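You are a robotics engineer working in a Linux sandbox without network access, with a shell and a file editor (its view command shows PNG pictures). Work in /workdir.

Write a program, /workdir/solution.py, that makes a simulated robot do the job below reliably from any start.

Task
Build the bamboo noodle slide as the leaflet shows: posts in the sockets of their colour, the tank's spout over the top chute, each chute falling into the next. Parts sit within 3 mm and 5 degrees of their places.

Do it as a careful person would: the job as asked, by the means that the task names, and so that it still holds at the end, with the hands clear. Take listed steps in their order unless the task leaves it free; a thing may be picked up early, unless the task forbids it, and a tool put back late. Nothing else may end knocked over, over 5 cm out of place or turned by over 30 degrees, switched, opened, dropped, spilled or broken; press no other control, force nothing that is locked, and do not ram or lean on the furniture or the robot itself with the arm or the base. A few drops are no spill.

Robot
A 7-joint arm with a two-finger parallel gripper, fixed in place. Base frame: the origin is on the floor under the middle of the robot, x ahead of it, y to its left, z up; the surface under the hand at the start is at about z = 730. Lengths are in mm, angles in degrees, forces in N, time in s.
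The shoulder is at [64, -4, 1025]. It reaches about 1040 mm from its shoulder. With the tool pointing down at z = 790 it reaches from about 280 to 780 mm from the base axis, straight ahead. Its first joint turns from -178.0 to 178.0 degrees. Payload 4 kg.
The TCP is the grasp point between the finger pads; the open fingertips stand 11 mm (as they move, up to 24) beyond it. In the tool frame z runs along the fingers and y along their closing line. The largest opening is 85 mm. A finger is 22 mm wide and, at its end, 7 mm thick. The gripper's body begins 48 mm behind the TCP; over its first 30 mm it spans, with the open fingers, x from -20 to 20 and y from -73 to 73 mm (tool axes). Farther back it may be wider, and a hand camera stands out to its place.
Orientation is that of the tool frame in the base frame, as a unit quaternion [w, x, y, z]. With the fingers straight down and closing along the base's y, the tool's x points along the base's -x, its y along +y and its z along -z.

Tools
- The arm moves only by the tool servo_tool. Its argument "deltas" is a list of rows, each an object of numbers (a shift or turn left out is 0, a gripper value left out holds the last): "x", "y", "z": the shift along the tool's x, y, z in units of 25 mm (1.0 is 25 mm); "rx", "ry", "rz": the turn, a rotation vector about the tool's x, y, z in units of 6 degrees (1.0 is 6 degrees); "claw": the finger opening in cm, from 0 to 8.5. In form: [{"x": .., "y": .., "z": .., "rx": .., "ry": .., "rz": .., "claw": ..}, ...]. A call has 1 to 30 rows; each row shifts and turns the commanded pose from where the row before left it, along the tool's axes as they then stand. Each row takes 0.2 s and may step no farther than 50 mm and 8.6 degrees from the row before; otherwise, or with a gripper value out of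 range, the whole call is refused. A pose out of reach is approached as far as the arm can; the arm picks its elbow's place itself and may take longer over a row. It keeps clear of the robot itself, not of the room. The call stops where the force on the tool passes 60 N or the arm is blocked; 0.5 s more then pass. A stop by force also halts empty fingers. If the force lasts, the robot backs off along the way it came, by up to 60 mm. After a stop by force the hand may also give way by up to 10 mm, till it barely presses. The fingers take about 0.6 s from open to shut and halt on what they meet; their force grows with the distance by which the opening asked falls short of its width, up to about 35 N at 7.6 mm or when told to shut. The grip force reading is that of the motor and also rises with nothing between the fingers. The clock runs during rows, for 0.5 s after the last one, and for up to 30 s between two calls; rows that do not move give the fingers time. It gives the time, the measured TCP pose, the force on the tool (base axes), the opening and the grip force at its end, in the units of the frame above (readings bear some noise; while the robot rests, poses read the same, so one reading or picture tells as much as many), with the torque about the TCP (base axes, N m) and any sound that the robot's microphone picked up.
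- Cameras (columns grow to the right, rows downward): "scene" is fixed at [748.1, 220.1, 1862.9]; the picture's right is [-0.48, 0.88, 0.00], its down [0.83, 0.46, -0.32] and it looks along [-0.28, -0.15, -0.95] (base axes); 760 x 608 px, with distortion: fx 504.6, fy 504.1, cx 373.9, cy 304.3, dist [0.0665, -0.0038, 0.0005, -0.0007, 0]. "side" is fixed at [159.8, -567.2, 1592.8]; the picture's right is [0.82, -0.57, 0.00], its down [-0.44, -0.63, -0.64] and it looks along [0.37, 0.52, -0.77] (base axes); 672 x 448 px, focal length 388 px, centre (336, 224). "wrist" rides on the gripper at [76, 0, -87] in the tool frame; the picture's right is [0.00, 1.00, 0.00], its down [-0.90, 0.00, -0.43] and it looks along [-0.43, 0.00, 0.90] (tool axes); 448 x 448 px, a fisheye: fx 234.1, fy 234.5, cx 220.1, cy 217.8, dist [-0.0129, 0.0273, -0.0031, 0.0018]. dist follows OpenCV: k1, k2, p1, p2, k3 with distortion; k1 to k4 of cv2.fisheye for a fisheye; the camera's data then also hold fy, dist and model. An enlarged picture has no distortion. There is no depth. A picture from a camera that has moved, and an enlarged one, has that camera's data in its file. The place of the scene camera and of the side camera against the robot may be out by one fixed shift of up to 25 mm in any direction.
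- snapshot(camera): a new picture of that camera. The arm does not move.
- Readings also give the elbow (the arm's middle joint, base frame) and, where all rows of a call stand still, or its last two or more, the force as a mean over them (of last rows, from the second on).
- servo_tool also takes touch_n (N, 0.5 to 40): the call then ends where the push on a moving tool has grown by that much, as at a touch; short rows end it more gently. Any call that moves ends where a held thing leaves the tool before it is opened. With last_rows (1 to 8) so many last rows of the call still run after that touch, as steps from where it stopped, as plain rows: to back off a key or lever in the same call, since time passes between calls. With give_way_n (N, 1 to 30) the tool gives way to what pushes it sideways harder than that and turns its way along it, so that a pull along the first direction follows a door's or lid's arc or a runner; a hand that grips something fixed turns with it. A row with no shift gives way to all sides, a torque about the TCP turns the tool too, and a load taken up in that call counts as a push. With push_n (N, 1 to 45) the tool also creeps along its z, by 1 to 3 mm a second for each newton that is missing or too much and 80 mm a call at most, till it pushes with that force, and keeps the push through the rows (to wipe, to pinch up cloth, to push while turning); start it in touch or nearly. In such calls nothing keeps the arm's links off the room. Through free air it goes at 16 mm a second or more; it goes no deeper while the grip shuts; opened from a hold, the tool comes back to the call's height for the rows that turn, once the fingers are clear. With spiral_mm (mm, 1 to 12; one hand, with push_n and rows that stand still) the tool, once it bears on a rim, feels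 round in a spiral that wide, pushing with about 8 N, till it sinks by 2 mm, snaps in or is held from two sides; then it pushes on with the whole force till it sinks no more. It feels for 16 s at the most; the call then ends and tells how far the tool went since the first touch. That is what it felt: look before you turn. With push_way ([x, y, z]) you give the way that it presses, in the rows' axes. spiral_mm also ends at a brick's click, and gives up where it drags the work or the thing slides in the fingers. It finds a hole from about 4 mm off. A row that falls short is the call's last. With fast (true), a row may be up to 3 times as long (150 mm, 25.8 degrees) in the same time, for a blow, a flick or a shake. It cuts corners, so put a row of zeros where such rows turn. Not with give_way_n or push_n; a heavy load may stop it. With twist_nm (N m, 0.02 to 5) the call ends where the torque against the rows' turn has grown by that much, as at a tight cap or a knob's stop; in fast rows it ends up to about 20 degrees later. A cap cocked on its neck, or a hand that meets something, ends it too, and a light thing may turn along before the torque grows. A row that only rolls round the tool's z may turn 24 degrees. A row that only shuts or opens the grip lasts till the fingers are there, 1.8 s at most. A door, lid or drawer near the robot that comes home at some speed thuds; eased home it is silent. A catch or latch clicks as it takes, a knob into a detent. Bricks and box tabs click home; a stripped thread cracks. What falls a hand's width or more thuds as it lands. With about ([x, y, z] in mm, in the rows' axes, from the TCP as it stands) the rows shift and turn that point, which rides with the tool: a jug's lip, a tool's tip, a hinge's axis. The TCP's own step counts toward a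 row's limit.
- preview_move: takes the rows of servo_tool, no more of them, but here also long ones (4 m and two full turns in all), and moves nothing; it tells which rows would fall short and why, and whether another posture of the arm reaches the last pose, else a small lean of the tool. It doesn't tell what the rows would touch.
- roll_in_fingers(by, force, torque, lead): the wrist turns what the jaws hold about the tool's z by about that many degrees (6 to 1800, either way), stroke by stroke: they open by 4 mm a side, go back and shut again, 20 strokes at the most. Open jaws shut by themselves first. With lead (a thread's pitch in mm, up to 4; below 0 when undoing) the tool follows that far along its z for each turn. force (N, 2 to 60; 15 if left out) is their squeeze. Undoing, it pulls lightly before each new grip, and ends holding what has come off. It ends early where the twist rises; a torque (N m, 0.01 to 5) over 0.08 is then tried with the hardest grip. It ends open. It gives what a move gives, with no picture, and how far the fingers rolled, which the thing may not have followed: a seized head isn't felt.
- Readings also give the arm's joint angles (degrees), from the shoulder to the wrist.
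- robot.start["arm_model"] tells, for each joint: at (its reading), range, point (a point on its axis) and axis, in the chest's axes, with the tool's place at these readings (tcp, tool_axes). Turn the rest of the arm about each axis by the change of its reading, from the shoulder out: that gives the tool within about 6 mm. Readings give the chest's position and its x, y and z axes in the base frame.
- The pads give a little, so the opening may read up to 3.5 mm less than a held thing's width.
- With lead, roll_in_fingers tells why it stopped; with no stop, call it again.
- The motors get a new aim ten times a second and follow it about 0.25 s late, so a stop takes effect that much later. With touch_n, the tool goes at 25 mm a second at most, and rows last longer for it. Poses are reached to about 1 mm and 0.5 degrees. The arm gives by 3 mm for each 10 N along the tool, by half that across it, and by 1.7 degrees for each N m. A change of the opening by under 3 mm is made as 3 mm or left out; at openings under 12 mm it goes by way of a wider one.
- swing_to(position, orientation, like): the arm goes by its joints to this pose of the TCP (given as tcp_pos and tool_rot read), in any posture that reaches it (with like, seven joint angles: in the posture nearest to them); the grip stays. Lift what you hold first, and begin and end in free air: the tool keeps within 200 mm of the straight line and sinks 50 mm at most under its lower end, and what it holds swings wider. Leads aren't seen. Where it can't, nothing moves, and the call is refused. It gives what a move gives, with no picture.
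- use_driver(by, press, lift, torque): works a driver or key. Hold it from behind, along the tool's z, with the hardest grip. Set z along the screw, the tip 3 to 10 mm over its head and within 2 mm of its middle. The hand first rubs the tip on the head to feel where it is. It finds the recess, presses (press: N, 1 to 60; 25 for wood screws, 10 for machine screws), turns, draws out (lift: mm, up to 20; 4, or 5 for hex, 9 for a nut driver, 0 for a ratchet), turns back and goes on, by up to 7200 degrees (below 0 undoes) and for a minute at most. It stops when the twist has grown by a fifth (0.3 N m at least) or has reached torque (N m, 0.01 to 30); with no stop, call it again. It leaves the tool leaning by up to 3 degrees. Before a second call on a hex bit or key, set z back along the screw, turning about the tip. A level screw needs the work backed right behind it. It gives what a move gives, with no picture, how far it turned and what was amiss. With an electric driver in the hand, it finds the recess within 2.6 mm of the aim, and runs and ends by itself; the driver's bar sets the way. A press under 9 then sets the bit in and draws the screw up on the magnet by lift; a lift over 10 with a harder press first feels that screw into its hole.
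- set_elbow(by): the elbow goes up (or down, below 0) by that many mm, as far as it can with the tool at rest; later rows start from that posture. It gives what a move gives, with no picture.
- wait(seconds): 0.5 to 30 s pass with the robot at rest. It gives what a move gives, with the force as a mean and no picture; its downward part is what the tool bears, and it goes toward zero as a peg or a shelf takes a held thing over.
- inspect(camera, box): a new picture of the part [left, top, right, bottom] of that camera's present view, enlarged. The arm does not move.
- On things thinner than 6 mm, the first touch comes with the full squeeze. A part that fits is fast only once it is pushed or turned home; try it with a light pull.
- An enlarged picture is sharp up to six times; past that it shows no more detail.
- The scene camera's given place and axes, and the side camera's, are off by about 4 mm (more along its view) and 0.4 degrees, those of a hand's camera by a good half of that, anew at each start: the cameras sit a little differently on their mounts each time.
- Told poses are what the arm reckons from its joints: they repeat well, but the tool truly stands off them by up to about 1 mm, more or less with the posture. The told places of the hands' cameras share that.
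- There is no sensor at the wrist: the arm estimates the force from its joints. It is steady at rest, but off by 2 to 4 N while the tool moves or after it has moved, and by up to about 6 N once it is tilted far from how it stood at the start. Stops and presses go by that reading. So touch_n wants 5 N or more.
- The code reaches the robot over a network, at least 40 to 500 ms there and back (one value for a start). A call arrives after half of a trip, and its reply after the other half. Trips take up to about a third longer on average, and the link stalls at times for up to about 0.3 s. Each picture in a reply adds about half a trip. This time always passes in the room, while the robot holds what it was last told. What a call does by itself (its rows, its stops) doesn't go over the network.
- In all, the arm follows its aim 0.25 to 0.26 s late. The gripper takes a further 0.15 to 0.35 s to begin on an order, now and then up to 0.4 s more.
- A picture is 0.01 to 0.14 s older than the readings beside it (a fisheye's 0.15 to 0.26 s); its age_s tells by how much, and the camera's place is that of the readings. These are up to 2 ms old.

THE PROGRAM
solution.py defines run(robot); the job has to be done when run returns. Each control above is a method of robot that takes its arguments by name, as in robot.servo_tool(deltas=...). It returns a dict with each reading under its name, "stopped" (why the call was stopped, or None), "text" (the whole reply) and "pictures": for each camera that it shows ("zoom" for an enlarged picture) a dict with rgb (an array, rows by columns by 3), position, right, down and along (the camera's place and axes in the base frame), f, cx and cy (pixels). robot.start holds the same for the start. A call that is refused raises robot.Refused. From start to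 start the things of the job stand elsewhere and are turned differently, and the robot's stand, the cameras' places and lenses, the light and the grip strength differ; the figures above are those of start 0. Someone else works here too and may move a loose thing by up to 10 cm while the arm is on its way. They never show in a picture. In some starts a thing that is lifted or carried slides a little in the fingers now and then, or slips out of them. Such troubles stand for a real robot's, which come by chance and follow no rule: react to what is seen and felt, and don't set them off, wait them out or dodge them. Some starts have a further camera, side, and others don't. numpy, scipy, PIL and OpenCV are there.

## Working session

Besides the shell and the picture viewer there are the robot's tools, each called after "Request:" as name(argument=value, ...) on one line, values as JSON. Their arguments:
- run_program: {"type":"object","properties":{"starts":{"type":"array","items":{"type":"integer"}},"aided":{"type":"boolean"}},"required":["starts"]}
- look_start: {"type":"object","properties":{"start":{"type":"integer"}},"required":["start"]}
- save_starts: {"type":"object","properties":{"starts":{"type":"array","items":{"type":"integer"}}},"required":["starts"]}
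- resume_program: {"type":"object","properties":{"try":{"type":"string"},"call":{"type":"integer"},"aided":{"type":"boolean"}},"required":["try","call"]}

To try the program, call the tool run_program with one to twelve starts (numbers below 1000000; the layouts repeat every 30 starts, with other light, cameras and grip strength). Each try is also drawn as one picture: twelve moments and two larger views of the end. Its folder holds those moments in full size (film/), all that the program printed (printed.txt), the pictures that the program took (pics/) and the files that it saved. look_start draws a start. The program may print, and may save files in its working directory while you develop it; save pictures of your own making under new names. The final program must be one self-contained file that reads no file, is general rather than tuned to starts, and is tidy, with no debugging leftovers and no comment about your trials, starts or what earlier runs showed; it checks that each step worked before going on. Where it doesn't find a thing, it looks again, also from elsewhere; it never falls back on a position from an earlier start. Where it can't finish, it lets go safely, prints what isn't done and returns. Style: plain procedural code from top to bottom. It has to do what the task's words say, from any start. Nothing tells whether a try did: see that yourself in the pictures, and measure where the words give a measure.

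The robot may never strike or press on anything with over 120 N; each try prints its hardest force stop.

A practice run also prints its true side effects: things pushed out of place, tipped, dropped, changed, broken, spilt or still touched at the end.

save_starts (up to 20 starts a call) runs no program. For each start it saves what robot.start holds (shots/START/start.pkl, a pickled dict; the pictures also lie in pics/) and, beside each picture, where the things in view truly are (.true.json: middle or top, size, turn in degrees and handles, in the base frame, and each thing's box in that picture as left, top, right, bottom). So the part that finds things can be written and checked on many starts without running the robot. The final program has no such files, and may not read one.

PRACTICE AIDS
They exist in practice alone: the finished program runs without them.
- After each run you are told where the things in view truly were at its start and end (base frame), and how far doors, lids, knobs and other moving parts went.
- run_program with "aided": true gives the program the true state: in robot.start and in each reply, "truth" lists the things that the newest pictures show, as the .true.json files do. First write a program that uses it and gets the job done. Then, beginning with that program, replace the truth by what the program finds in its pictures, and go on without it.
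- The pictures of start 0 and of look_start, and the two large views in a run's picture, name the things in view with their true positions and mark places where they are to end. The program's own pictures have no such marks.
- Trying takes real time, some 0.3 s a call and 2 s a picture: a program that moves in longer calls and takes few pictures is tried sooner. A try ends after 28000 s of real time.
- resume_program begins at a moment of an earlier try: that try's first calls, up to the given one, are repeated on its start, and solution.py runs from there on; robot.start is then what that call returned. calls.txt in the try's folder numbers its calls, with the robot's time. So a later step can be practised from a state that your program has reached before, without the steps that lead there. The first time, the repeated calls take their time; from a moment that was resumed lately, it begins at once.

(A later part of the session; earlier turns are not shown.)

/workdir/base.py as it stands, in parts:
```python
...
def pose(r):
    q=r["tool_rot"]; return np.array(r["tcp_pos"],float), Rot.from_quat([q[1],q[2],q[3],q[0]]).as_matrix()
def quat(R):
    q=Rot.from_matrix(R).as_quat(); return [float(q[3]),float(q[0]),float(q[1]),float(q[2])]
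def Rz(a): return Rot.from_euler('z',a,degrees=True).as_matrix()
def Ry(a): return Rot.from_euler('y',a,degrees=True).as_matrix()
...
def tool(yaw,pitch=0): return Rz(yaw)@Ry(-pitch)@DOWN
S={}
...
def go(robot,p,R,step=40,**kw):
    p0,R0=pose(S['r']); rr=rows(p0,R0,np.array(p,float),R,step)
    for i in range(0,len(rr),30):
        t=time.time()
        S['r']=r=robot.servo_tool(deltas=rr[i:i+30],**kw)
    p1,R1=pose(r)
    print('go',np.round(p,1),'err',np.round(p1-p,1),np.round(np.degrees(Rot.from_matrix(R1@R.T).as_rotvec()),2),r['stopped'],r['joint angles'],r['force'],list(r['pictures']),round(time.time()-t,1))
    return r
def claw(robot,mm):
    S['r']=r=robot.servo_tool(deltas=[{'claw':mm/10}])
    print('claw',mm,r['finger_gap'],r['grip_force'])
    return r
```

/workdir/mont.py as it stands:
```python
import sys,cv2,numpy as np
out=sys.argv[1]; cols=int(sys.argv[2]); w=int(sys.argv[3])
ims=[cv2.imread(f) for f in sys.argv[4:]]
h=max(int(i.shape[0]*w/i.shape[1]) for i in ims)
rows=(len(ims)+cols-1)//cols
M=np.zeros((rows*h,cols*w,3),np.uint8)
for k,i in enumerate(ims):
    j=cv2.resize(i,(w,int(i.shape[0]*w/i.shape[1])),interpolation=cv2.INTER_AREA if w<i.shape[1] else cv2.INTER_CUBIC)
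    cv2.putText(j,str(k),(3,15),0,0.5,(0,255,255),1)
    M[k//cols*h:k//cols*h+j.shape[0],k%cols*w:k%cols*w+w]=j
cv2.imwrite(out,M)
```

View /workdir/pics/m1.png

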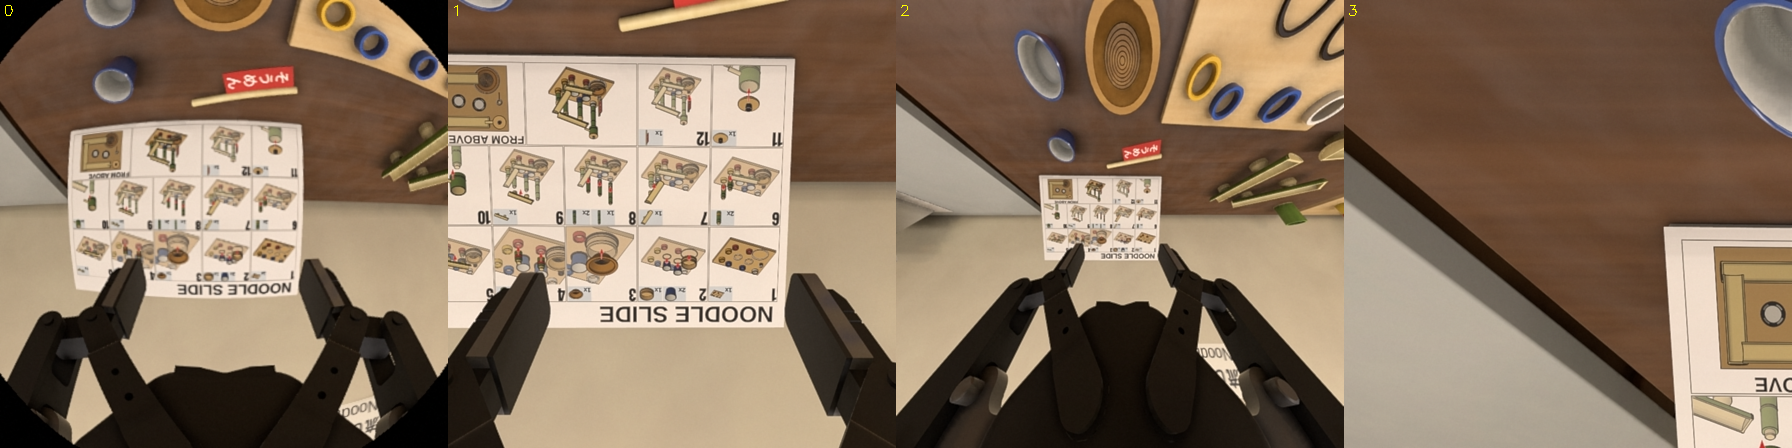

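```bash
cd /workdir; python3 - <<'E'
import pickle,numpy as np
from base import *
np.set_printoptions(precision=4,suppress=True,linewidth=200)
for s in range(20):
    d=pickle.load(open(f'shots/{s}/start.pkl','rb'))
    w=d['pictures']['wrist']; C=np.array([w['right'],w['down'],w['along']])
    T=np.array(d['arm_model']['tool_axes'])
    p,R=pose(d)
    print(s,C@(np.array(d['tcp_pos'])-w['position']), R.T@w['along'], R.T@w['right'], T@w['along'], np.array(d['arm_model']['tcp'])+d['chest position']-p)
# zero pose model
for s in (0,2,6,13):
    d=pickle.load(open(f'shots/{s}/start.pkl','rb')); m=d['arm_model']
    P=np.array(m['point']);A=np.array(m['axis']);t=np.array(m['tcp']);T=np.array(m['tool_axes']).T
    for i in range(7):
        R=Rot.from_rotvec(-np.radians(m['at'][i])*A[i]/np.linalg.norm(A[i])).as_matrix()
        P[i+1:]=(P[i+1:]-P[i])@R.T+P[i];A[i+1:]=A[i+1:]@R.T;t=R@(t-P[i])+P[i];T=R@T
    print(np.c_[P,A],t,T)
E
```

```text
0 [  0.022   31.6041 111.0418] [-0.4289  0.001   0.9033] [ 0.0005  1.     -0.001 ] [-0.4301  0.0001  0.9027] [0.  0.1 0. ]
1 [ -0.7804  31.7047 110.8953] [-0.431   0.0007  0.9024] [ 0.0006  1.     -0.0004] [-0.4304  0.001   0.9027] [0. 0. 0.]
2 [ -0.561   30.7785 110.5467] [-0.4297 -0.0011  0.9029] [-0.0011  1.      0.0006] [-0.4298 -0.0008  0.9029] [0.  0.2 0.1]
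3 [ -0.5676  30.7136 110.7991] [-0.4303 -0.0002  0.9027] [-0.0002  1.      0.0002] [-0.4305  0.0004  0.9026] [0.  0.  0.2]
4 [  0.4945  31.3629 110.7013] [-0.4301  0.0012  0.9028] [ 0.002   1.     -0.0003] [-0.4298  0.0012  0.9029] [0.1 0.  0.1]
5 [ -0.6632  31.1955 110.708 ] [-0.4304 -0.0002  0.9027] [-0.0006  1.     -0.0001] [-0.4303  0.      0.9027] [ 0.  -0.1  0. ]
6 [  0.5343  31.1422 110.874 ] [-0.4301 -0.0009  0.9028] [-0.0012  1.      0.0005] [-0.4301 -0.0011  0.9028] [ 0.1  0.2 -0.1]
7 [  0.1958  30.2928 110.21  ] [-0.4285 -0.0016  0.9035] [0.0003 1.     0.0019] [-0.429  -0.001   0.9033] [ 0.2  0.4 -0.1]
8 [  0.1953  31.9745 111.0997] [-0.4295 -0.      0.903 ] [-0.0002  1.      0.    ] [-0.4298  0.0002  0.9029] [-0.2  0.2  0.1]
9 [  0.774   31.7521 111.0357] [-0.4281 -0.0015  0.9038] [0.     1.     0.0017] [-0.4291 -0.0006  0.9033] [-0.1  0.1  0.5]
10 [  0.443   31.6252 111.1308] [-0.4316  0.0005  0.902 ] [-0.0026  1.     -0.0018] [-0.4315  0.0009  0.902 ] [-0.2  0.   0.2]
11 [  0.4817  30.9182 110.4315] [-0.4289  0.0005  0.9033] [ 0.0008  1.     -0.0001] [-0.4296  0.0001  0.903 ] [0.2 0.1 0. ]
12 [ -0.4459  31.7144 110.8882] [-0.4309  0.0008  0.9024] [ 0.0005  1.     -0.0007] [-0.4305  0.0006  0.9026] [-0.1  0.3  0. ]
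13 [  0.2178  30.7572 110.2539] [-0.4302  0.0002  0.9027] [0.0036 1.     0.0016] [-0.4297 -0.0008  0.903 ] [ 0.  -0.2 -0.2]
14 [ -0.3494  31.7747 110.7141] [-0.4311  0.0006  0.9023] [ 0.0007  1.     -0.0005] [-0.4307  0.0004  0.9025] [-0.1  0.1 -0.3]
15 [ -0.8696  31.0493 110.6642] [-0.4319 -0.0018  0.9019] [-0.0019  1.      0.001 ] [-0.4314 -0.0018  0.9022] [-0.1  0.3  0. ]
16 [  0.8247  31.022  110.6218] [-0.431   0.0001  0.9023] [-0.0009  1.     -0.0005] [-0.4307 -0.      0.9025] [ 0.3  0.  -0. ]
17 [  0.4952  31.9284 110.8912] [-0.431  -0.0025  0.9024] [-0.0016  1.      0.002 ] [-0.4305 -0.0018  0.9026] [ 0.   0.1 -0.1]
18 [  0.4826  31.8396 110.7643] [-0.4295  0.0004  0.9031] [-0.0009  1.     -0.001 ] [-0.4305  0.0003  0.9026] [-0.1  0.1  0. ]
19 [ -0.405   31.4789 111.04  ] [-0.4307  0.002   0.9026] [-0.0005  1.     -0.0025] [-0.4312  0.0014  0.9023] [ 0.   0.  -0.1]
[[  60.        0.     -128.4       0.        0.        1.    ]
 [  60.0425   -5.3757    0.        0.        1.        0.    ]
 [  60.0619  -11.7734  210.3438   -0.0001    0.       -1.    ]
 [  59.9923   -5.3646  420.7423   -0.        1.       -0.0001]
 [  60.0295    1.0431  629.2568   -0.       -0.       -1.    ]
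 [  60.0133    1.2111  735.1956   -0.0001    1.       -0.    ]
 [  60.0888    1.4259  902.5966   -0.0001   -0.0001   -1.    ]] [  60.1362    1.4207 1044.6984] [[-1.      0.0002  0.0001]
 [-0.0002 -1.      0.0001]
 [ 0.0001  0.0001  1.    ]]
[[  60.        0.     -128.4       0.        0.        1.    ]
 [  59.9702   -5.3758    0.        0.0001    1.        0.    ]
 [  59.9653  -11.8061  210.4289   -0.0001   -0.       -1.    ]
 [  60.0225   -5.444   420.7447   -0.        1.       -0.    ]
 [  59.9675    0.9029  629.2096   -0.0001    0.0001   -1.    ]
 [  59.9524    1.0988  735.0968    0.0001    1.        0.    ]
 [  59.9518    1.2202  902.5982   -0.0001    0.       -1.    ]] [  59.9751    1.1264 1044.5995] [[-1.     -0.      0.0001]
 [ 0.     -1.     -0.    ]
 [ 0.0001 -0.      1.    ]]
[[  60.        0.     -128.4       0.        0.        1.    ]
 [  60.0334   -5.3337    0.        0.0001    1.        0.    ]
 [  60.0232  -11.7011  210.3912   -0.0001   -0.       -1.    ]
 [  60.099    -5.3899  420.7278   -0.        1.        0.    ]
 [  60.0823    0.9773  629.0589   -0.        0.       -1.    ]
 [  60.125     1.1301  735.0049   -0.0001    1.        0.    ]
 [  60.1636    1.3464  902.4049   -0.        0.       -1.    ]] [  60.1693    1.3421 1044.5049] [[-1.      0.0002  0.    ]
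 [-0.0002 -1.     -0.    ]
 [ 0.     -0.      1.    ]]
[[  60.        0.     -128.4       0.        0.        1.    ]
 [  60.0223   -5.3814    0.       -0.0001    1.        0.    ]
 [  60.0092  -11.753   210.3918   -0.        0.0001   -1.    ]
 [  60.0259   -5.3891  420.6842   -0.0002    1.        0.0001]
 [  59.9963    0.9231  629.0846   -0.0001    0.0001   -1.    ]
 [  60.0119    1.1041  734.9969   -0.0001    1.        0.0002]
 [  60.0162    1.2237  902.397    -0.0001    0.0002   -1.    ]] [  60.0491    1.1666 1044.4971] [[-1.      0.0001  0.0001]
 [-0.0001 -1.     -0.0002]
 [ 0.0001 -0.0002  1.    ]]
```

```bash
cd /workdir; cat >> base.py <<'E'
SH=np.array([60,0,1024.8]); L1,L2,L3=420.7,314.3,309.4
def ik(p,R):
    w=np.array(p,float)-L3*R[:,2]-SH
    j1=np.degrees(np.arctan2(w[1],w[0])); r=np.hypot(w[0],w[1]); d=np.linalg.norm(w)
    c=(d*d-L1*L1-L2*L2)/(2*L1*L2)
    if abs(c)>1: return None
    j4=np.degrees(np.arccos(c))
    j2=np.degrees(np.arctan2(r,w[2])-np.arctan2(L2*np.sin(np.radians(j4)),L1+L2*c))
    M=(Rz(j1)@Ry(j2+j4)).T@R@np.diag([-1,-1,1.])
    a,b,g=Rot.from_matrix(M).as_euler('ZYZ',degrees=True)
    if abs(a)>90: a,b,g=a-np.sign(a)*180,-b,g-np.sign(g)*180
    return [float(v) for v in (j1,j2,0,j4,-a,b,-g)]
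def swing(robot,p,R):
    j=ik(p,R); t=time.time(); c=S['r']['clock']
    S['r']=r=robot.swing_to(position=[float(v) for v in p],orientation=quat(R),like=j)
    p1,R1=pose(r)
    print('swing',np.round(p,1),'err',np.round(p1-p,1),np.round(np.degrees(Rot.from_matrix(R1@R.T).as_rotvec()),2),r['stopped'],r['joint angles'],np.round(j),round(r['clock']-c,1),round(time.time()-t,1))
    return r
CAM=np.array([76,0,-87.]); CAL=np.array([-0.43,0,0.9028])
def view(robot,target,dist,yaw,pitch):
    R=tool(yaw,pitch); p=np.array(target,float)-R@CAL*dist-R@CAM
    swing(robot,p,R); S['r']=robot.wait(seconds=0.5)
def zoom(robot,half,c=(220,218)):
    t=time.time()
    r=robot.inspect(camera='wrist',box=[int(c[0]-half),int(c[1]-half),int(c[0]+half),int(c[1]+half)])
    print('zoom',r['pictures']['zoom']['f'],round(time.time()-t,1))
    return r
E
cat base.py > solution.py; cat >> solution.py <<'E'
def run(robot):
    S['r']=robot.start
    swing(robot,[400,100,1100],tool(180))
    view(robot,[432,54,745],400,180,-25); zoom(robot,105)
    for c in ((170,170),(270,170),(170,270),(270,270)): zoom(robot,55,c)
    # leaflet
    view(robot,[800,-260,830],330,180,-75)
    zoom(robot,120)
    for y in (160,220,280):
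        for x in (100,160,220,280,340): zoom(robot,40,(x,y))
E
```

```text
(no output)
```

Request:
run_program(starts=[0])

```text
start 0: the program ran to its end; ended at 22 s after 26 calls; force stops 0; side effects: none; picture: runs/004_start0/film.png
truly, at the start (base frame, mm): noodle slide board middle [432.0, 54.0, 752.0], turned -92.0 degrees; short bamboo post middle [310.0, 262.0, 758.0], turned 85.0 degrees; short bamboo post middle [444.0, 610.0, 758.0], turned 174.0 degrees; medium bamboo post middle [462.0, 343.0, 784.0], turned -69.0 degrees; medium bamboo post middle [558.0, 532.0, 784.0], turned -162.0 degrees; long bamboo post middle [390.0, 323.0, 808.0], turned -7.0 degrees; long bamboo post middle [620.0, 525.0, 808.0], turned 1.0 degrees; tank bamboo post middle [373.0, 422.0, 836.0], turned -95.0 degrees; bamboo chute middle [766.0, 374.0, 758.0], turned -45.0 degrees; bamboo chute middle [592.0, 389.0, 758.0], turned 90.0 degrees; bamboo chute middle [711.0, 214.0, 758.0], turned -9.0 degrees; bamboo water tank middle [321.0, -398.0, 760.0], turned -93.0 degrees; tank lid middle [343.0, -295.0, 744.0], turned 170.0 degrees; catch tub middle [368.0, -185.0, 751.0], turned -90.0 degrees; bamboo sieve middle [490.0, -199.0, 746.0], turned -94.0 degrees; dipping cup middle [492.0, -313.0, 754.0], turned 36.0 degrees
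truly, at the end (base frame, mm): noodle slide board middle [432.0, 54.0, 752.0], turned -92.0 degrees; short bamboo post middle [310.0, 262.0, 758.0], turned 85.0 degrees; short bamboo post middle [444.0, 610.0, 758.0], turned 174.0 degrees; medium bamboo post middle [462.0, 343.0, 784.0], turned -69.0 degrees; medium bamboo post middle [558.0, 532.0, 784.0], turned -162.0 degrees; long bamboo post middle [390.0, 323.0, 808.0], turned -7.0 degrees; long bamboo post middle [620.0, 525.0, 808.0], turned 1.0 degrees; tank bamboo post middle [373.0, 422.0, 836.0], turned -95.0 degrees; bamboo chute middle [766.0, 374.0, 758.0], turned -45.0 degrees; bamboo chute middle [592.0, 389.0, 758.0], turned 90.0 degrees; bamboo chute middle [711.0, 214.0, 758.0], turned -9.0 degrees; bamboo water tank middle [321.0, -398.0, 760.0], turned -93.0 degrees; tank lid middle [343.0, -295.0, 744.0], turned 170.0 degrees; catch tub middle [368.0, -185.0, 751.0], turned -90.0 degrees; bamboo sieve middle [490.0, -199.0, 746.0], turned -94.0 degrees; dipping cup middle [492.0, -313.0, 754.0], turned 36.0 degrees
swing [ 400  100 1100] err [-0.2  0.  -0.2] [ 0.34 -0.    0.11] None [20.7, 5.5, 5.3, 90.8, -0.8, 83.7, -15.2] [ 16.   6.   0.  90.  -0.  84. -16.] 8.3 6.6
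swing [ 403.2   54.  1034. ] err [-0.7  0.1  0.2] [ 0.14 -0.18 -0.09] None [13.7, -9.7, -0.2, 123.2, 8.6, 42.3, -19.0] [ 14.  -9.   0. 123.   9.  43. -20.] 2.9 3.0
zoom 430.2 1.0
zoom 826.3 0.8
zoom 827.1 0.9
zoom 821.2 0.8
zoom 822.0 1.0
swing [ 613.3 -260.   948.2] err [-0.1 -0.1 -0.5] [0.   0.11 0.  ] None [-46.2, 42.9, -0.5, 122.8, 49.6, -65.0, -11.0] [-46.  43.   0. 123.  49. -65. -11.] 6.7 4.7
zoom 357.9 0.8
zoom 861.4 0.8
zoom 1116.5 0.6
zoom 1202.6 0.7
zoom 1116.5 0.7
zoom 862.3 0.8
zoom 953.6 0.7
zoom 1192.0 0.7
zoom 1282.5 0.7
zoom 1192.0 0.8
zoom 954.7 0.8
zoom 851.4 0.7
zoom 1105.8 0.7
zoom 1190.3 0.7
zoom 1105.8 0.8
zoom 852.3 0.6
```

```bash
cd /workdir/runs/004_start0; ls pics/*png | tr '\n' ' '; python3 ../../mont.py ../../pics/m1.png 5 400 $(ls pics/*zoom.png | tail -15)
```

```text
pics/000_scene.png pics/000_side.png pics/000_wrist.png pics/005_zoom.png pics/006_zoom.png pics/007_zoom.png pics/008_zoom.png pics/009_zoom.png pics/013_zoom.png pics/014_zoom.png pics/015_zoom.png pics/016_zoom.png pics/017_zoom.png pics/018_zoom.png pics/019_zoom.png pics/020_zoom.png pics/021_zoom.png pics/022_zoom.png pics/023_zoom.png pics/024_zoom.png pics/025_zoom.png pics/026_zoom.png pics/027_zoom.png pics/028_zoom.png 
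```

View /workdir/pics/m1.png

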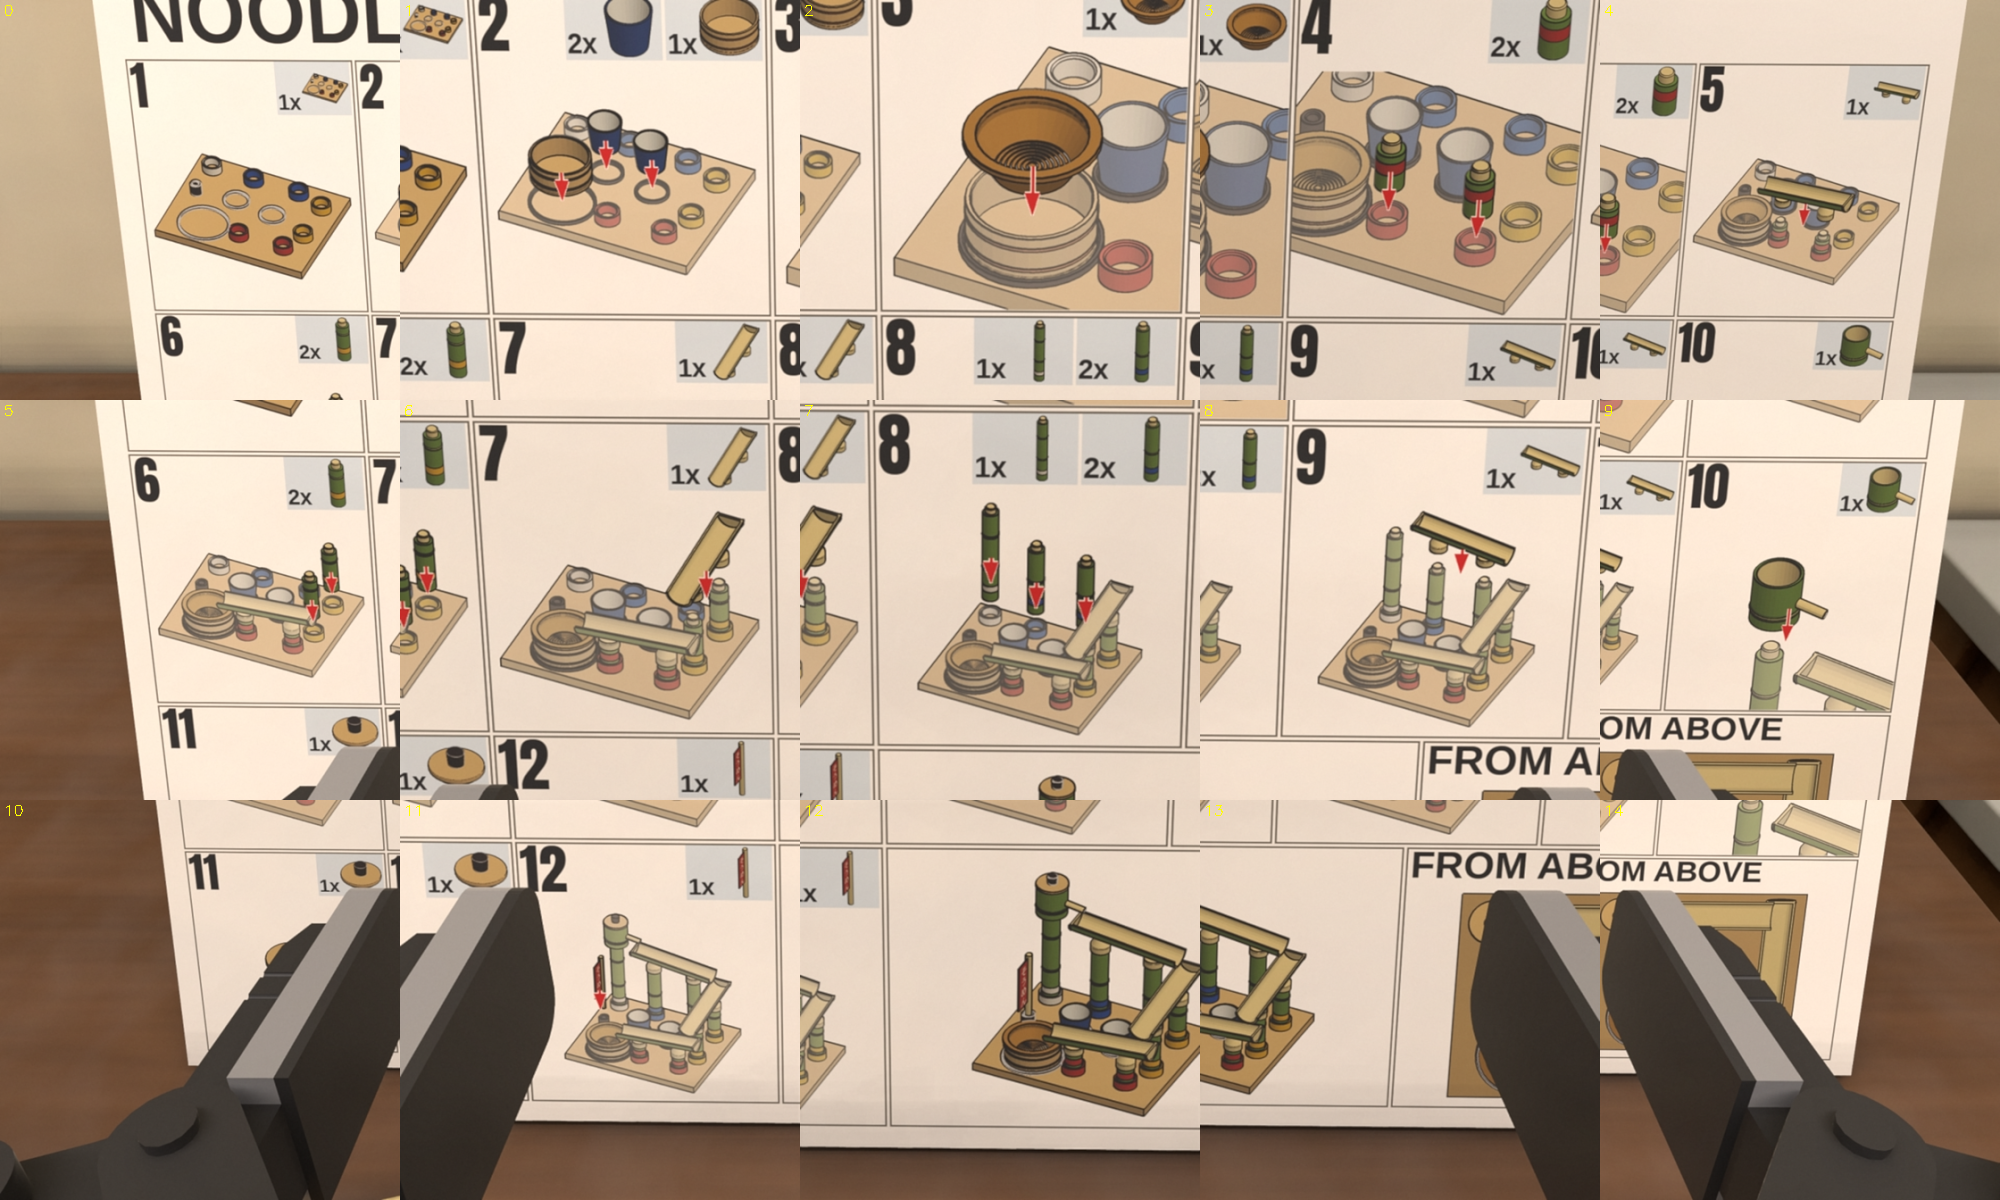

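```bash
cd /workdir; cat >> base.py <<'E'
def zoomat(robot,X,half):
    r=S['r']; p,R=pose(r); c=p+R@CAM; d=R.T@(np.array(X,float)-c)
    v=np.array([d[1],d@np.array([-0.9028,0,-0.43]),d@CAL]); th=np.arctan2(np.hypot(v[0],v[1]),v[2])
    u=np.array([220.1,217.8])+234.3*th*v[:2]/np.hypot(v[0],v[1])
    u=np.clip(u,half,448-half)
    return zoom(robot,half,u)
E
cat base.py > solution.py; cat >> solution.py <<'E'
def run(robot):
    S['r']=robot.start
    swing(robot,[400,100,1100],tool(180))
    view(robot,[790,-380,790],220,180,-60)
    zoom(robot,120); zoom(robot,45,(220,200))
    view(robot,[790,-240,790],220,180,-60); zoom(robot,45,(220,200))
    swing(robot,[500,-200,1050],tool(180,-20))
    for X in ([321,-398,760],[343,-295,744],[368,-185,751],[490,-199,746],[492,-313,754],[630,-170,735]):
        view(robot,X,240,180,0); zoomat(robot,X,20+(50 if X[1]>-200 else 30))
    swing(robot,[500,0,1100],tool(180,0))
    swing(robot,[500,250,1100],tool(180,0))
    view(robot,[711,214,758],300,180,0); zoomat(robot,[711,214,758],90)
    # lift the chute and the tank, look from the side camera
    R=tool(171); 
    swing(robot,[711,214,900],R); claw(robot,65)
    go(robot,[711,214,772],R); claw(robot,0)
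    zoom(robot,130)
    go(robot,[711,214,1000],R); zoom(robot,130)
    swing(robot,[500,-200,1250],tool(-90,-100))
    robot.snapshot(camera='side'); robot.snapshot(camera='scene')
    for cam in ('side','scene'):
        c=robot.start['pictures'][cam]; d=np.array([500,-200,1250])-c['position']
        u=np.array([d@c['right'],d@c['down']])/(d@c['along'])*c['f']+[c['cx'],c['cy']]
        try: robot.inspect(camera=cam,box=[max(0,int(u[0]-90)),max(0,int(u[1]-70)),int(u[0]+90),int(u[1]+70)])
        except Exception as e: print(e)
E
```

```text
(no output)
```

Request:
run_program(starts=[0])

```text
start 0: the program crashed; ended at 47 s after 30 calls; force stops 0; side effects: none; picture: runs/005_start0/film.png
truly, at the start (base frame, mm): noodle slide board middle [432.0, 54.0, 752.0], turned -92.0 degrees; short bamboo post middle [310.0, 262.0, 758.0], turned 85.0 degrees; short bamboo post middle [444.0, 610.0, 758.0], turned 174.0 degrees; medium bamboo post middle [462.0, 343.0, 784.0], turned -69.0 degrees; medium bamboo post middle [558.0, 532.0, 784.0], turned -162.0 degrees; long bamboo post middle [390.0, 323.0, 808.0], turned -7.0 degrees; long bamboo post middle [620.0, 525.0, 808.0], turned 1.0 degrees; tank bamboo post middle [373.0, 422.0, 836.0], turned -95.0 degrees; bamboo chute middle [766.0, 374.0, 758.0], turned -45.0 degrees; bamboo chute middle [592.0, 389.0, 758.0], turned 90.0 degrees; bamboo chute middle [711.0, 214.0, 758.0], turned -9.0 degrees; bamboo water tank middle [321.0, -398.0, 760.0], turned -93.0 degrees; tank lid middle [343.0, -295.0, 744.0], turned 170.0 degrees; catch tub middle [368.0, -185.0, 751.0], turned -90.0 degrees; bamboo sieve middle [490.0, -199.0, 746.0], turned -94.0 degrees; dipping cup middle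 [492.0, -313.0, 754.0], turned 36.0 degrees
truly, at the end (base frame, mm): noodle slide board middle [432.0, 54.0, 752.0], turned -92.0 degrees; short bamboo post middle [310.0, 262.0, 758.0], turned 85.0 degrees; short bamboo post middle [444.0, 610.0, 758.0], turned 174.0 degrees; medium bamboo post middle [462.0, 343.0, 784.0], turned -69.0 degrees; medium bamboo post middle [558.0, 532.0, 784.0], turned -162.0 degrees; long bamboo post middle [390.0, 323.0, 808.0], turned -7.0 degrees; long bamboo post middle [620.0, 525.0, 808.0], turned 1.0 degrees; tank bamboo post middle [373.0, 422.0, 836.0], turned -95.0 degrees; bamboo chute middle [766.0, 374.0, 758.0], turned -45.0 degrees; bamboo chute middle [592.0, 389.0, 758.0], turned 90.0 degrees; bamboo chute middle [711.0, 214.0, 758.0], turned -9.0 degrees; bamboo water tank middle [321.0, -398.0, 760.0], turned -93.0 degrees; tank lid middle [343.0, -295.0, 744.0], turned 170.0 degrees; catch tub middle [368.0, -185.0, 751.0], turned -90.0 degrees; bamboo sieve middle [490.0, -199.0, 746.0], turned -94.0 degrees; dipping cup middle [492.0, -313.0, 754.0], turned 36.0 degrees
ng [ 500 -200 1050] err [0.  0.3 0.4] [-0.23 -0.04 -0.04] None [-31.7, 12.3, -0.9, 95.3, -11.8, 55.6, 36.0] [-31.  12.   0.  95. -12.  56.  36.] 5.8 3.6
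swing [ 348.2 -398.   889.7] err [-0.2 -0.1 -0.2] [-0.   -0.11 -0.11] None [-53.9, 33.3, 0.7, 91.0, -0.6, 55.6, 54.7] [-54.  33.   0.  91.   0.  56.  54.] 1.9 1.9
zoom 1015.7 0.9
swing [ 370.2 -295.   873.7] err [-0.3  0.2  0.8] [-0.11 -0.23 -0.11] None [-43.7, 27.7, 0.2, 105.1, -0.2, 47.0, 43.8] [-44.  28.   0. 105.  -0.  47.  44.] 1.5 1.4
zoom 1015.7 1.3
swing [ 395.2 -185.   880.7] err [-0.4  0.3  0.5] [-0.11 -0.34 -0.11] None [-29.8, 22.3, -0.9, 112.9, 0.4, 44.5, 28.6] [-29.  23.   0. 113.  -0.  45.  29.] 1.6 1.0
zoom 702.4 1.1
swing [ 517.2 -199.   875.7] err [ 0.2 -0.3  0.1] [ 0.11  0.11 -0.11] None [-24.1, 35.4, -0.6, 90.1, 0.4, 54.6, 23.3] [-24.  35.   0.  90.  -0.  54.  24.] 1.9 1.5
zoom 702.4 1.5
swing [ 519.2 -313.   883.7] err [ 0.2 -0.5 -0.6] [ 0.23 -0.   -0.23] None [-34.7, 41.5, -0.3, 76.4, 0.1, 62.2, 34.3] [-34.  41.   0.  77.   0.  62.  34.] 1.4 1.0
zoom 1015.7 0.8
swing [ 657.2 -170.   864.7] err [ 0.   0.4 -0.5] [ 0.    0.   -0.23] None [-15.8, 51.2, 0.4, 60.1, -0.3, 68.7, 16.0] [-16.  51.   0.  60.   0.  69.  16.] 2.0 1.4
zoom 702.4 1.5
swing [ 500    0 1100] err [-0.2  0.5  0.4] [-0.   -0.11 -0.23] None [-1.2, 17.4, -1.6, 75.7, 0.4, 86.8, -0.5] [ 0. 17.  0. 76. -0. 87. -0.] 2.6 1.7
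swing [ 500  250 1100] err [-0.3  0.2 -0.2] [-0.   -0.23  0.11] None [28.9, 27.0, -1.2, 61.2, 0.6, 91.6, -29.8] [ 30.  27.   0.  61.  -0.  92. -30.] 2.4 2.0
Traceback (most recent call last):
  File "solution.py", line 78, in run
    view(robot,[711,214,758],300,180,0); zoomat(robot,[711,214,758],90)
    ~~~~^^^^^^^^^^^^^^^^^^^^^^^^^^^^^^^
  File "solution.py", line 55, in view
    swing(robot,p,R); S['r']=robot.wait(seconds=0.5)
    ~~~~~^^^^^^^^^^^
  File "solution.py", line 48, in swing
    S['r']=r=robot.swing_to(position=[float(v) for v in p],orientation=quat(R),like=j)
             ~~~~~~~~~~~~~~^^^^^^^^^^^^^^^^^^^^^^^^^^^^^^^^^^^^^^^^^^^^^^^^^^^^^^^^^^^
Refused: it found no way there; nothing moved
```

```bash
cd /workdir/runs/005_start0; python3 ../../mont.py ../../pics/m1.png 3 560 $(ls pics/*zoom.png)
```

```text
(no output)
```

View /workdir/pics/m1.png

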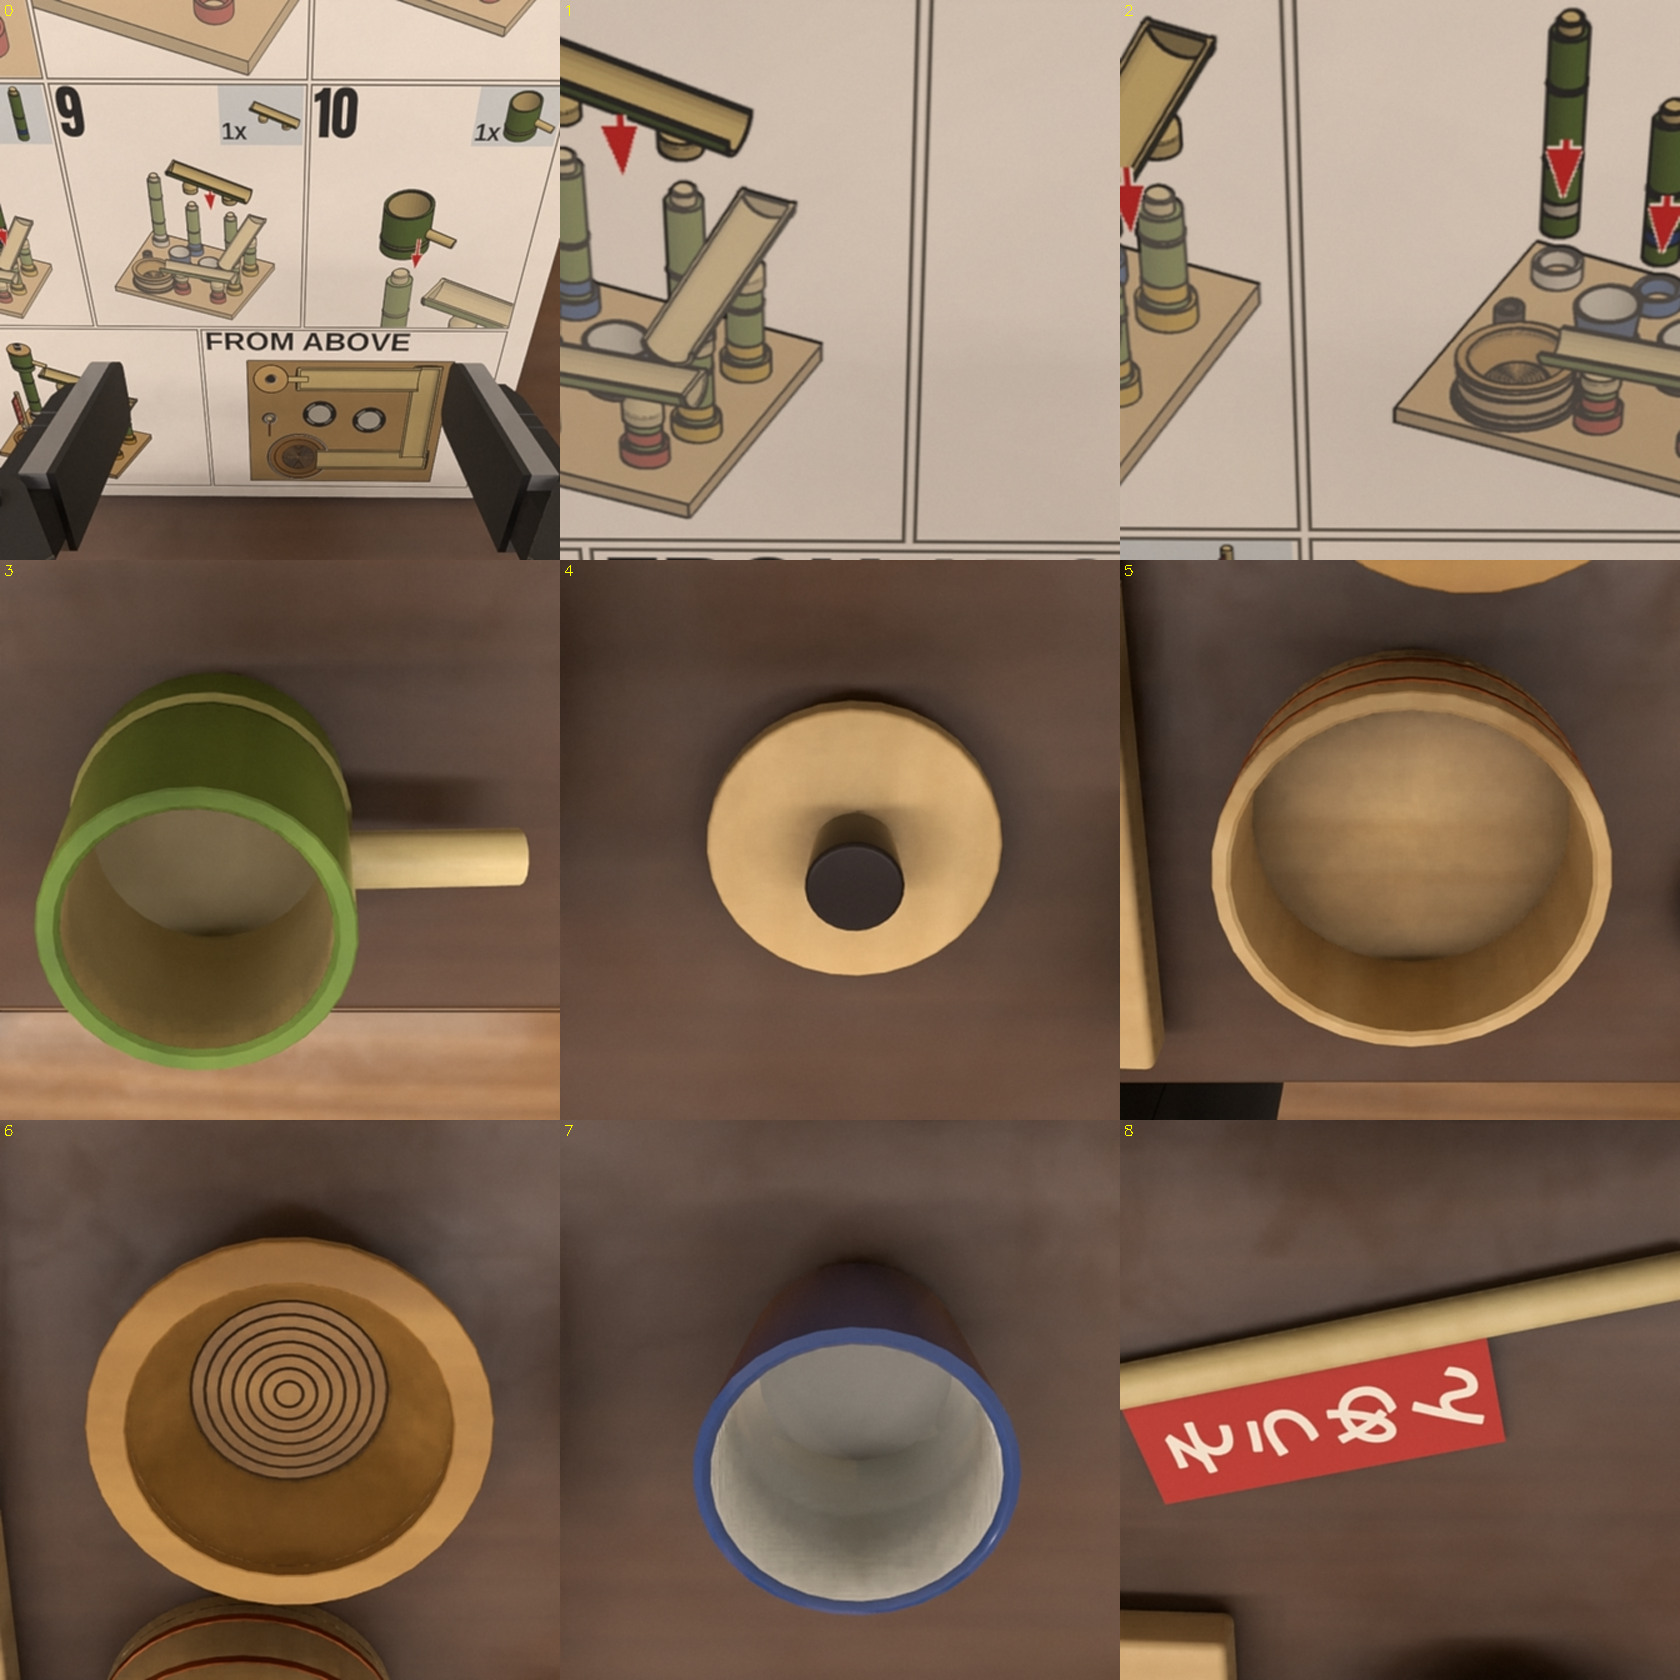

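```bash
cd /workdir; cat base.py > solution.py; cat >> solution.py <<'E'
def show(robot,R,hw=70,off=25):
    c=robot.start['pictures']['side']; P=c['position']+c['along']*480
    try:
        S['r']=robot.swing_to(position=[float(v) for v in P],orientation=quat(R))
    except robot.Refused as e:
        print('refused',e); return
    S['r']=robot.wait(seconds=1); print('SHOW',S['r']['tcp_pos'],S['r']['tool_rot'],S['r']['finger_gap'])
    d=P+R[:,2]*off-c['position']
    u=np.array([d@c['right'],d@c['down']])/(d@c['along'])*c['f']+[c['cx'],c['cy']]
    robot.inspect(camera='side',box=[int(u[0]-hw*1.5),int(u[1]-hw),int(u[0]+hw*1.5),int(u[1]+hw)])
def frame(z,x):
    z=np.array(z)/np.linalg.norm(z); x=x-z*(x@z); x/=np.linalg.norm(x); return np.c_[x,np.cross(z,x),z]
def run(robot):
    S['r']=robot.start
    c=robot.start['pictures']['side']
    swing(robot,[400,100,1100],tool(180))
    view(robot,[790,-380,790],220,180,-60); zoom(robot,45,(270,285))
    swing(robot,[500,0,1100],tool(180))
    for name,X,yaw,z,op,hw in (('chute',[711,214],171,768,65,70),('tank',[321,-381],180+90,772,75,45),('lid',[343,-295],180,763,40,38),('cup',[492,-313],180,760,80,45),('sieve',[490,-199+46],180,752,40,70),('tub',[368,-185+48],180,765,30,70)):
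        R=tool(yaw)
        swing(robot,X+[1000],R); claw(robot,op)
        go(robot,X+[z+40],R); go(robot,X+[z],R,step=10); claw(robot,0); S['r']=robot.wait(seconds=1)
        zoom(robot,90,(220,260))
        go(robot,X+[1000],R); zoom(robot,90,(220,260))
        show(robot,frame(c['down'],c['right']),hw)
        show(robot,frame(c['right']*0.0+c['down']*0.6-c['along']*0.8,c['right']),hw)
        if name=='tank': show(robot,frame(c['down'],-c['along']),hw)
        swing(robot,X+[1100],R); go(robot,X+[z+40],R); go(robot,X+[z+1],R,step=10); claw(robot,op); S['r']=robot.wait(seconds=1)
        go(robot,X+[1000],R)
E
```

```text
(no output)
```

Request:
run_program(starts=[0])

```text
start 0: the program crashed; ended at 24 s after 6 calls; force stops 0; side effects: none; picture: runs/006_start0/film.png
truly, at the start (base frame, mm): noodle slide board middle [432.0, 54.0, 752.0], turned -92.0 degrees; short bamboo post middle [310.0, 262.0, 758.0], turned 85.0 degrees; short bamboo post middle [444.0, 610.0, 758.0], turned 174.0 degrees; medium bamboo post middle [462.0, 343.0, 784.0], turned -69.0 degrees; medium bamboo post middle [558.0, 532.0, 784.0], turned -162.0 degrees; long bamboo post middle [390.0, 323.0, 808.0], turned -7.0 degrees; long bamboo post middle [620.0, 525.0, 808.0], turned 1.0 degrees; tank bamboo post middle [373.0, 422.0, 836.0], turned -95.0 degrees; bamboo chute middle [766.0, 374.0, 758.0], turned -45.0 degrees; bamboo chute middle [592.0, 389.0, 758.0], turned 90.0 degrees; bamboo chute middle [711.0, 214.0, 758.0], turned -9.0 degrees; bamboo water tank middle [321.0, -398.0, 760.0], turned -93.0 degrees; tank lid middle [343.0, -295.0, 744.0], turned 170.0 degrees; catch tub middle [368.0, -185.0, 751.0], turned -90.0 degrees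; bamboo sieve middle [490.0, -199.0, 746.0], turned -94.0 degrees; dipping cup middle [492.0, -313.0, 754.0], turned 36.0 degrees
truly, at the end (base frame, mm): noodle slide board middle [432.0, 54.0, 752.0], turned -92.0 degrees; short bamboo post middle [310.0, 262.0, 758.0], turned 85.0 degrees; short bamboo post middle [444.0, 610.0, 758.0], turned 174.0 degrees; medium bamboo post middle [462.0, 343.0, 784.0], turned -69.0 degrees; medium bamboo post middle [558.0, 532.0, 784.0], turned -162.0 degrees; long bamboo post middle [390.0, 323.0, 808.0], turned -7.0 degrees; long bamboo post middle [620.0, 525.0, 808.0], turned 1.0 degrees; tank bamboo post middle [373.0, 422.0, 836.0], turned -95.0 degrees; bamboo chute middle [766.0, 374.0, 758.0], turned -45.0 degrees; bamboo chute middle [592.0, 389.0, 758.0], turned 90.0 degrees; bamboo chute middle [711.0, 214.0, 758.0], turned -9.0 degrees; bamboo water tank middle [321.0, -398.0, 760.0], turned -93.0 degrees; tank lid middle [343.0, -295.0, 744.0], turned 170.0 degrees; catch tub middle [368.0, -185.0, 751.0], turned -90.0 degrees; bamboo sieve middle [490.0, -199.0, 746.0], turned -94.0 degrees; dipping cup middle [492.0, -313.0, 754.0], turned 36.0 degrees
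swing [ 400  100 1100] err [-0.2  0.  -0.2] [ 0.34 -0.    0.11] None [20.7, 5.5, 5.3, 90.8, -0.8, 83.7, -15.2] [ 16.   6.   0.  90.  -0.  84. -16.] 8.3 6.2
swing [ 702.6 -380.   861.9] err [-0.  -0.2 -0.1] [ 0.11  0.25 -0.2 ] None [-46.4, 54.8, -1.6, 88.0, 74.2, -38.8, -41.9] [-45.  55.   0.  88.  73. -40. -42.] 7.0 5.8
zoom 976.6 0.8
swing [ 500    0 1100] err [-0.3  0.1  0.3] [-0.11 -0.11  0.  ] None [-1.7, 17.4, -2.3, 75.6, 0.8, 86.9, -0.5] [ 0. 17.  0. 76. -0. 87. -0.] 7.3 4.8
Traceback (most recent call last):
  File "solution.py", line 87, in run
    swing(robot,X+[1000],R); claw(robot,op)
    ~~~~~^^^^^^^^^^^^^^^^^^
  File "solution.py", line 48, in swing
    S['r']=r=robot.swing_to(position=[float(v) for v in p],orientation=quat(R),like=j)
             ~~~~~~~~~~~~~~^^^^^^^^^^^^^^^^^^^^^^^^^^^^^^^^^^^^^^^^^^^^^^^^^^^^^^^^^^^
Refused: it found no way there; nothing moved
```

```bash
cd /workdir; sed -i "s/('chute',\[711,214\],171,768,65,70)/('chute',[592,389],270,768,65,70)/; s/swing(robot,X+\[1100\],R); go/swing(robot,X+[1000],R); go/; /view(robot,\[790,-380/d" solution.py
```

```text
(no output)
```

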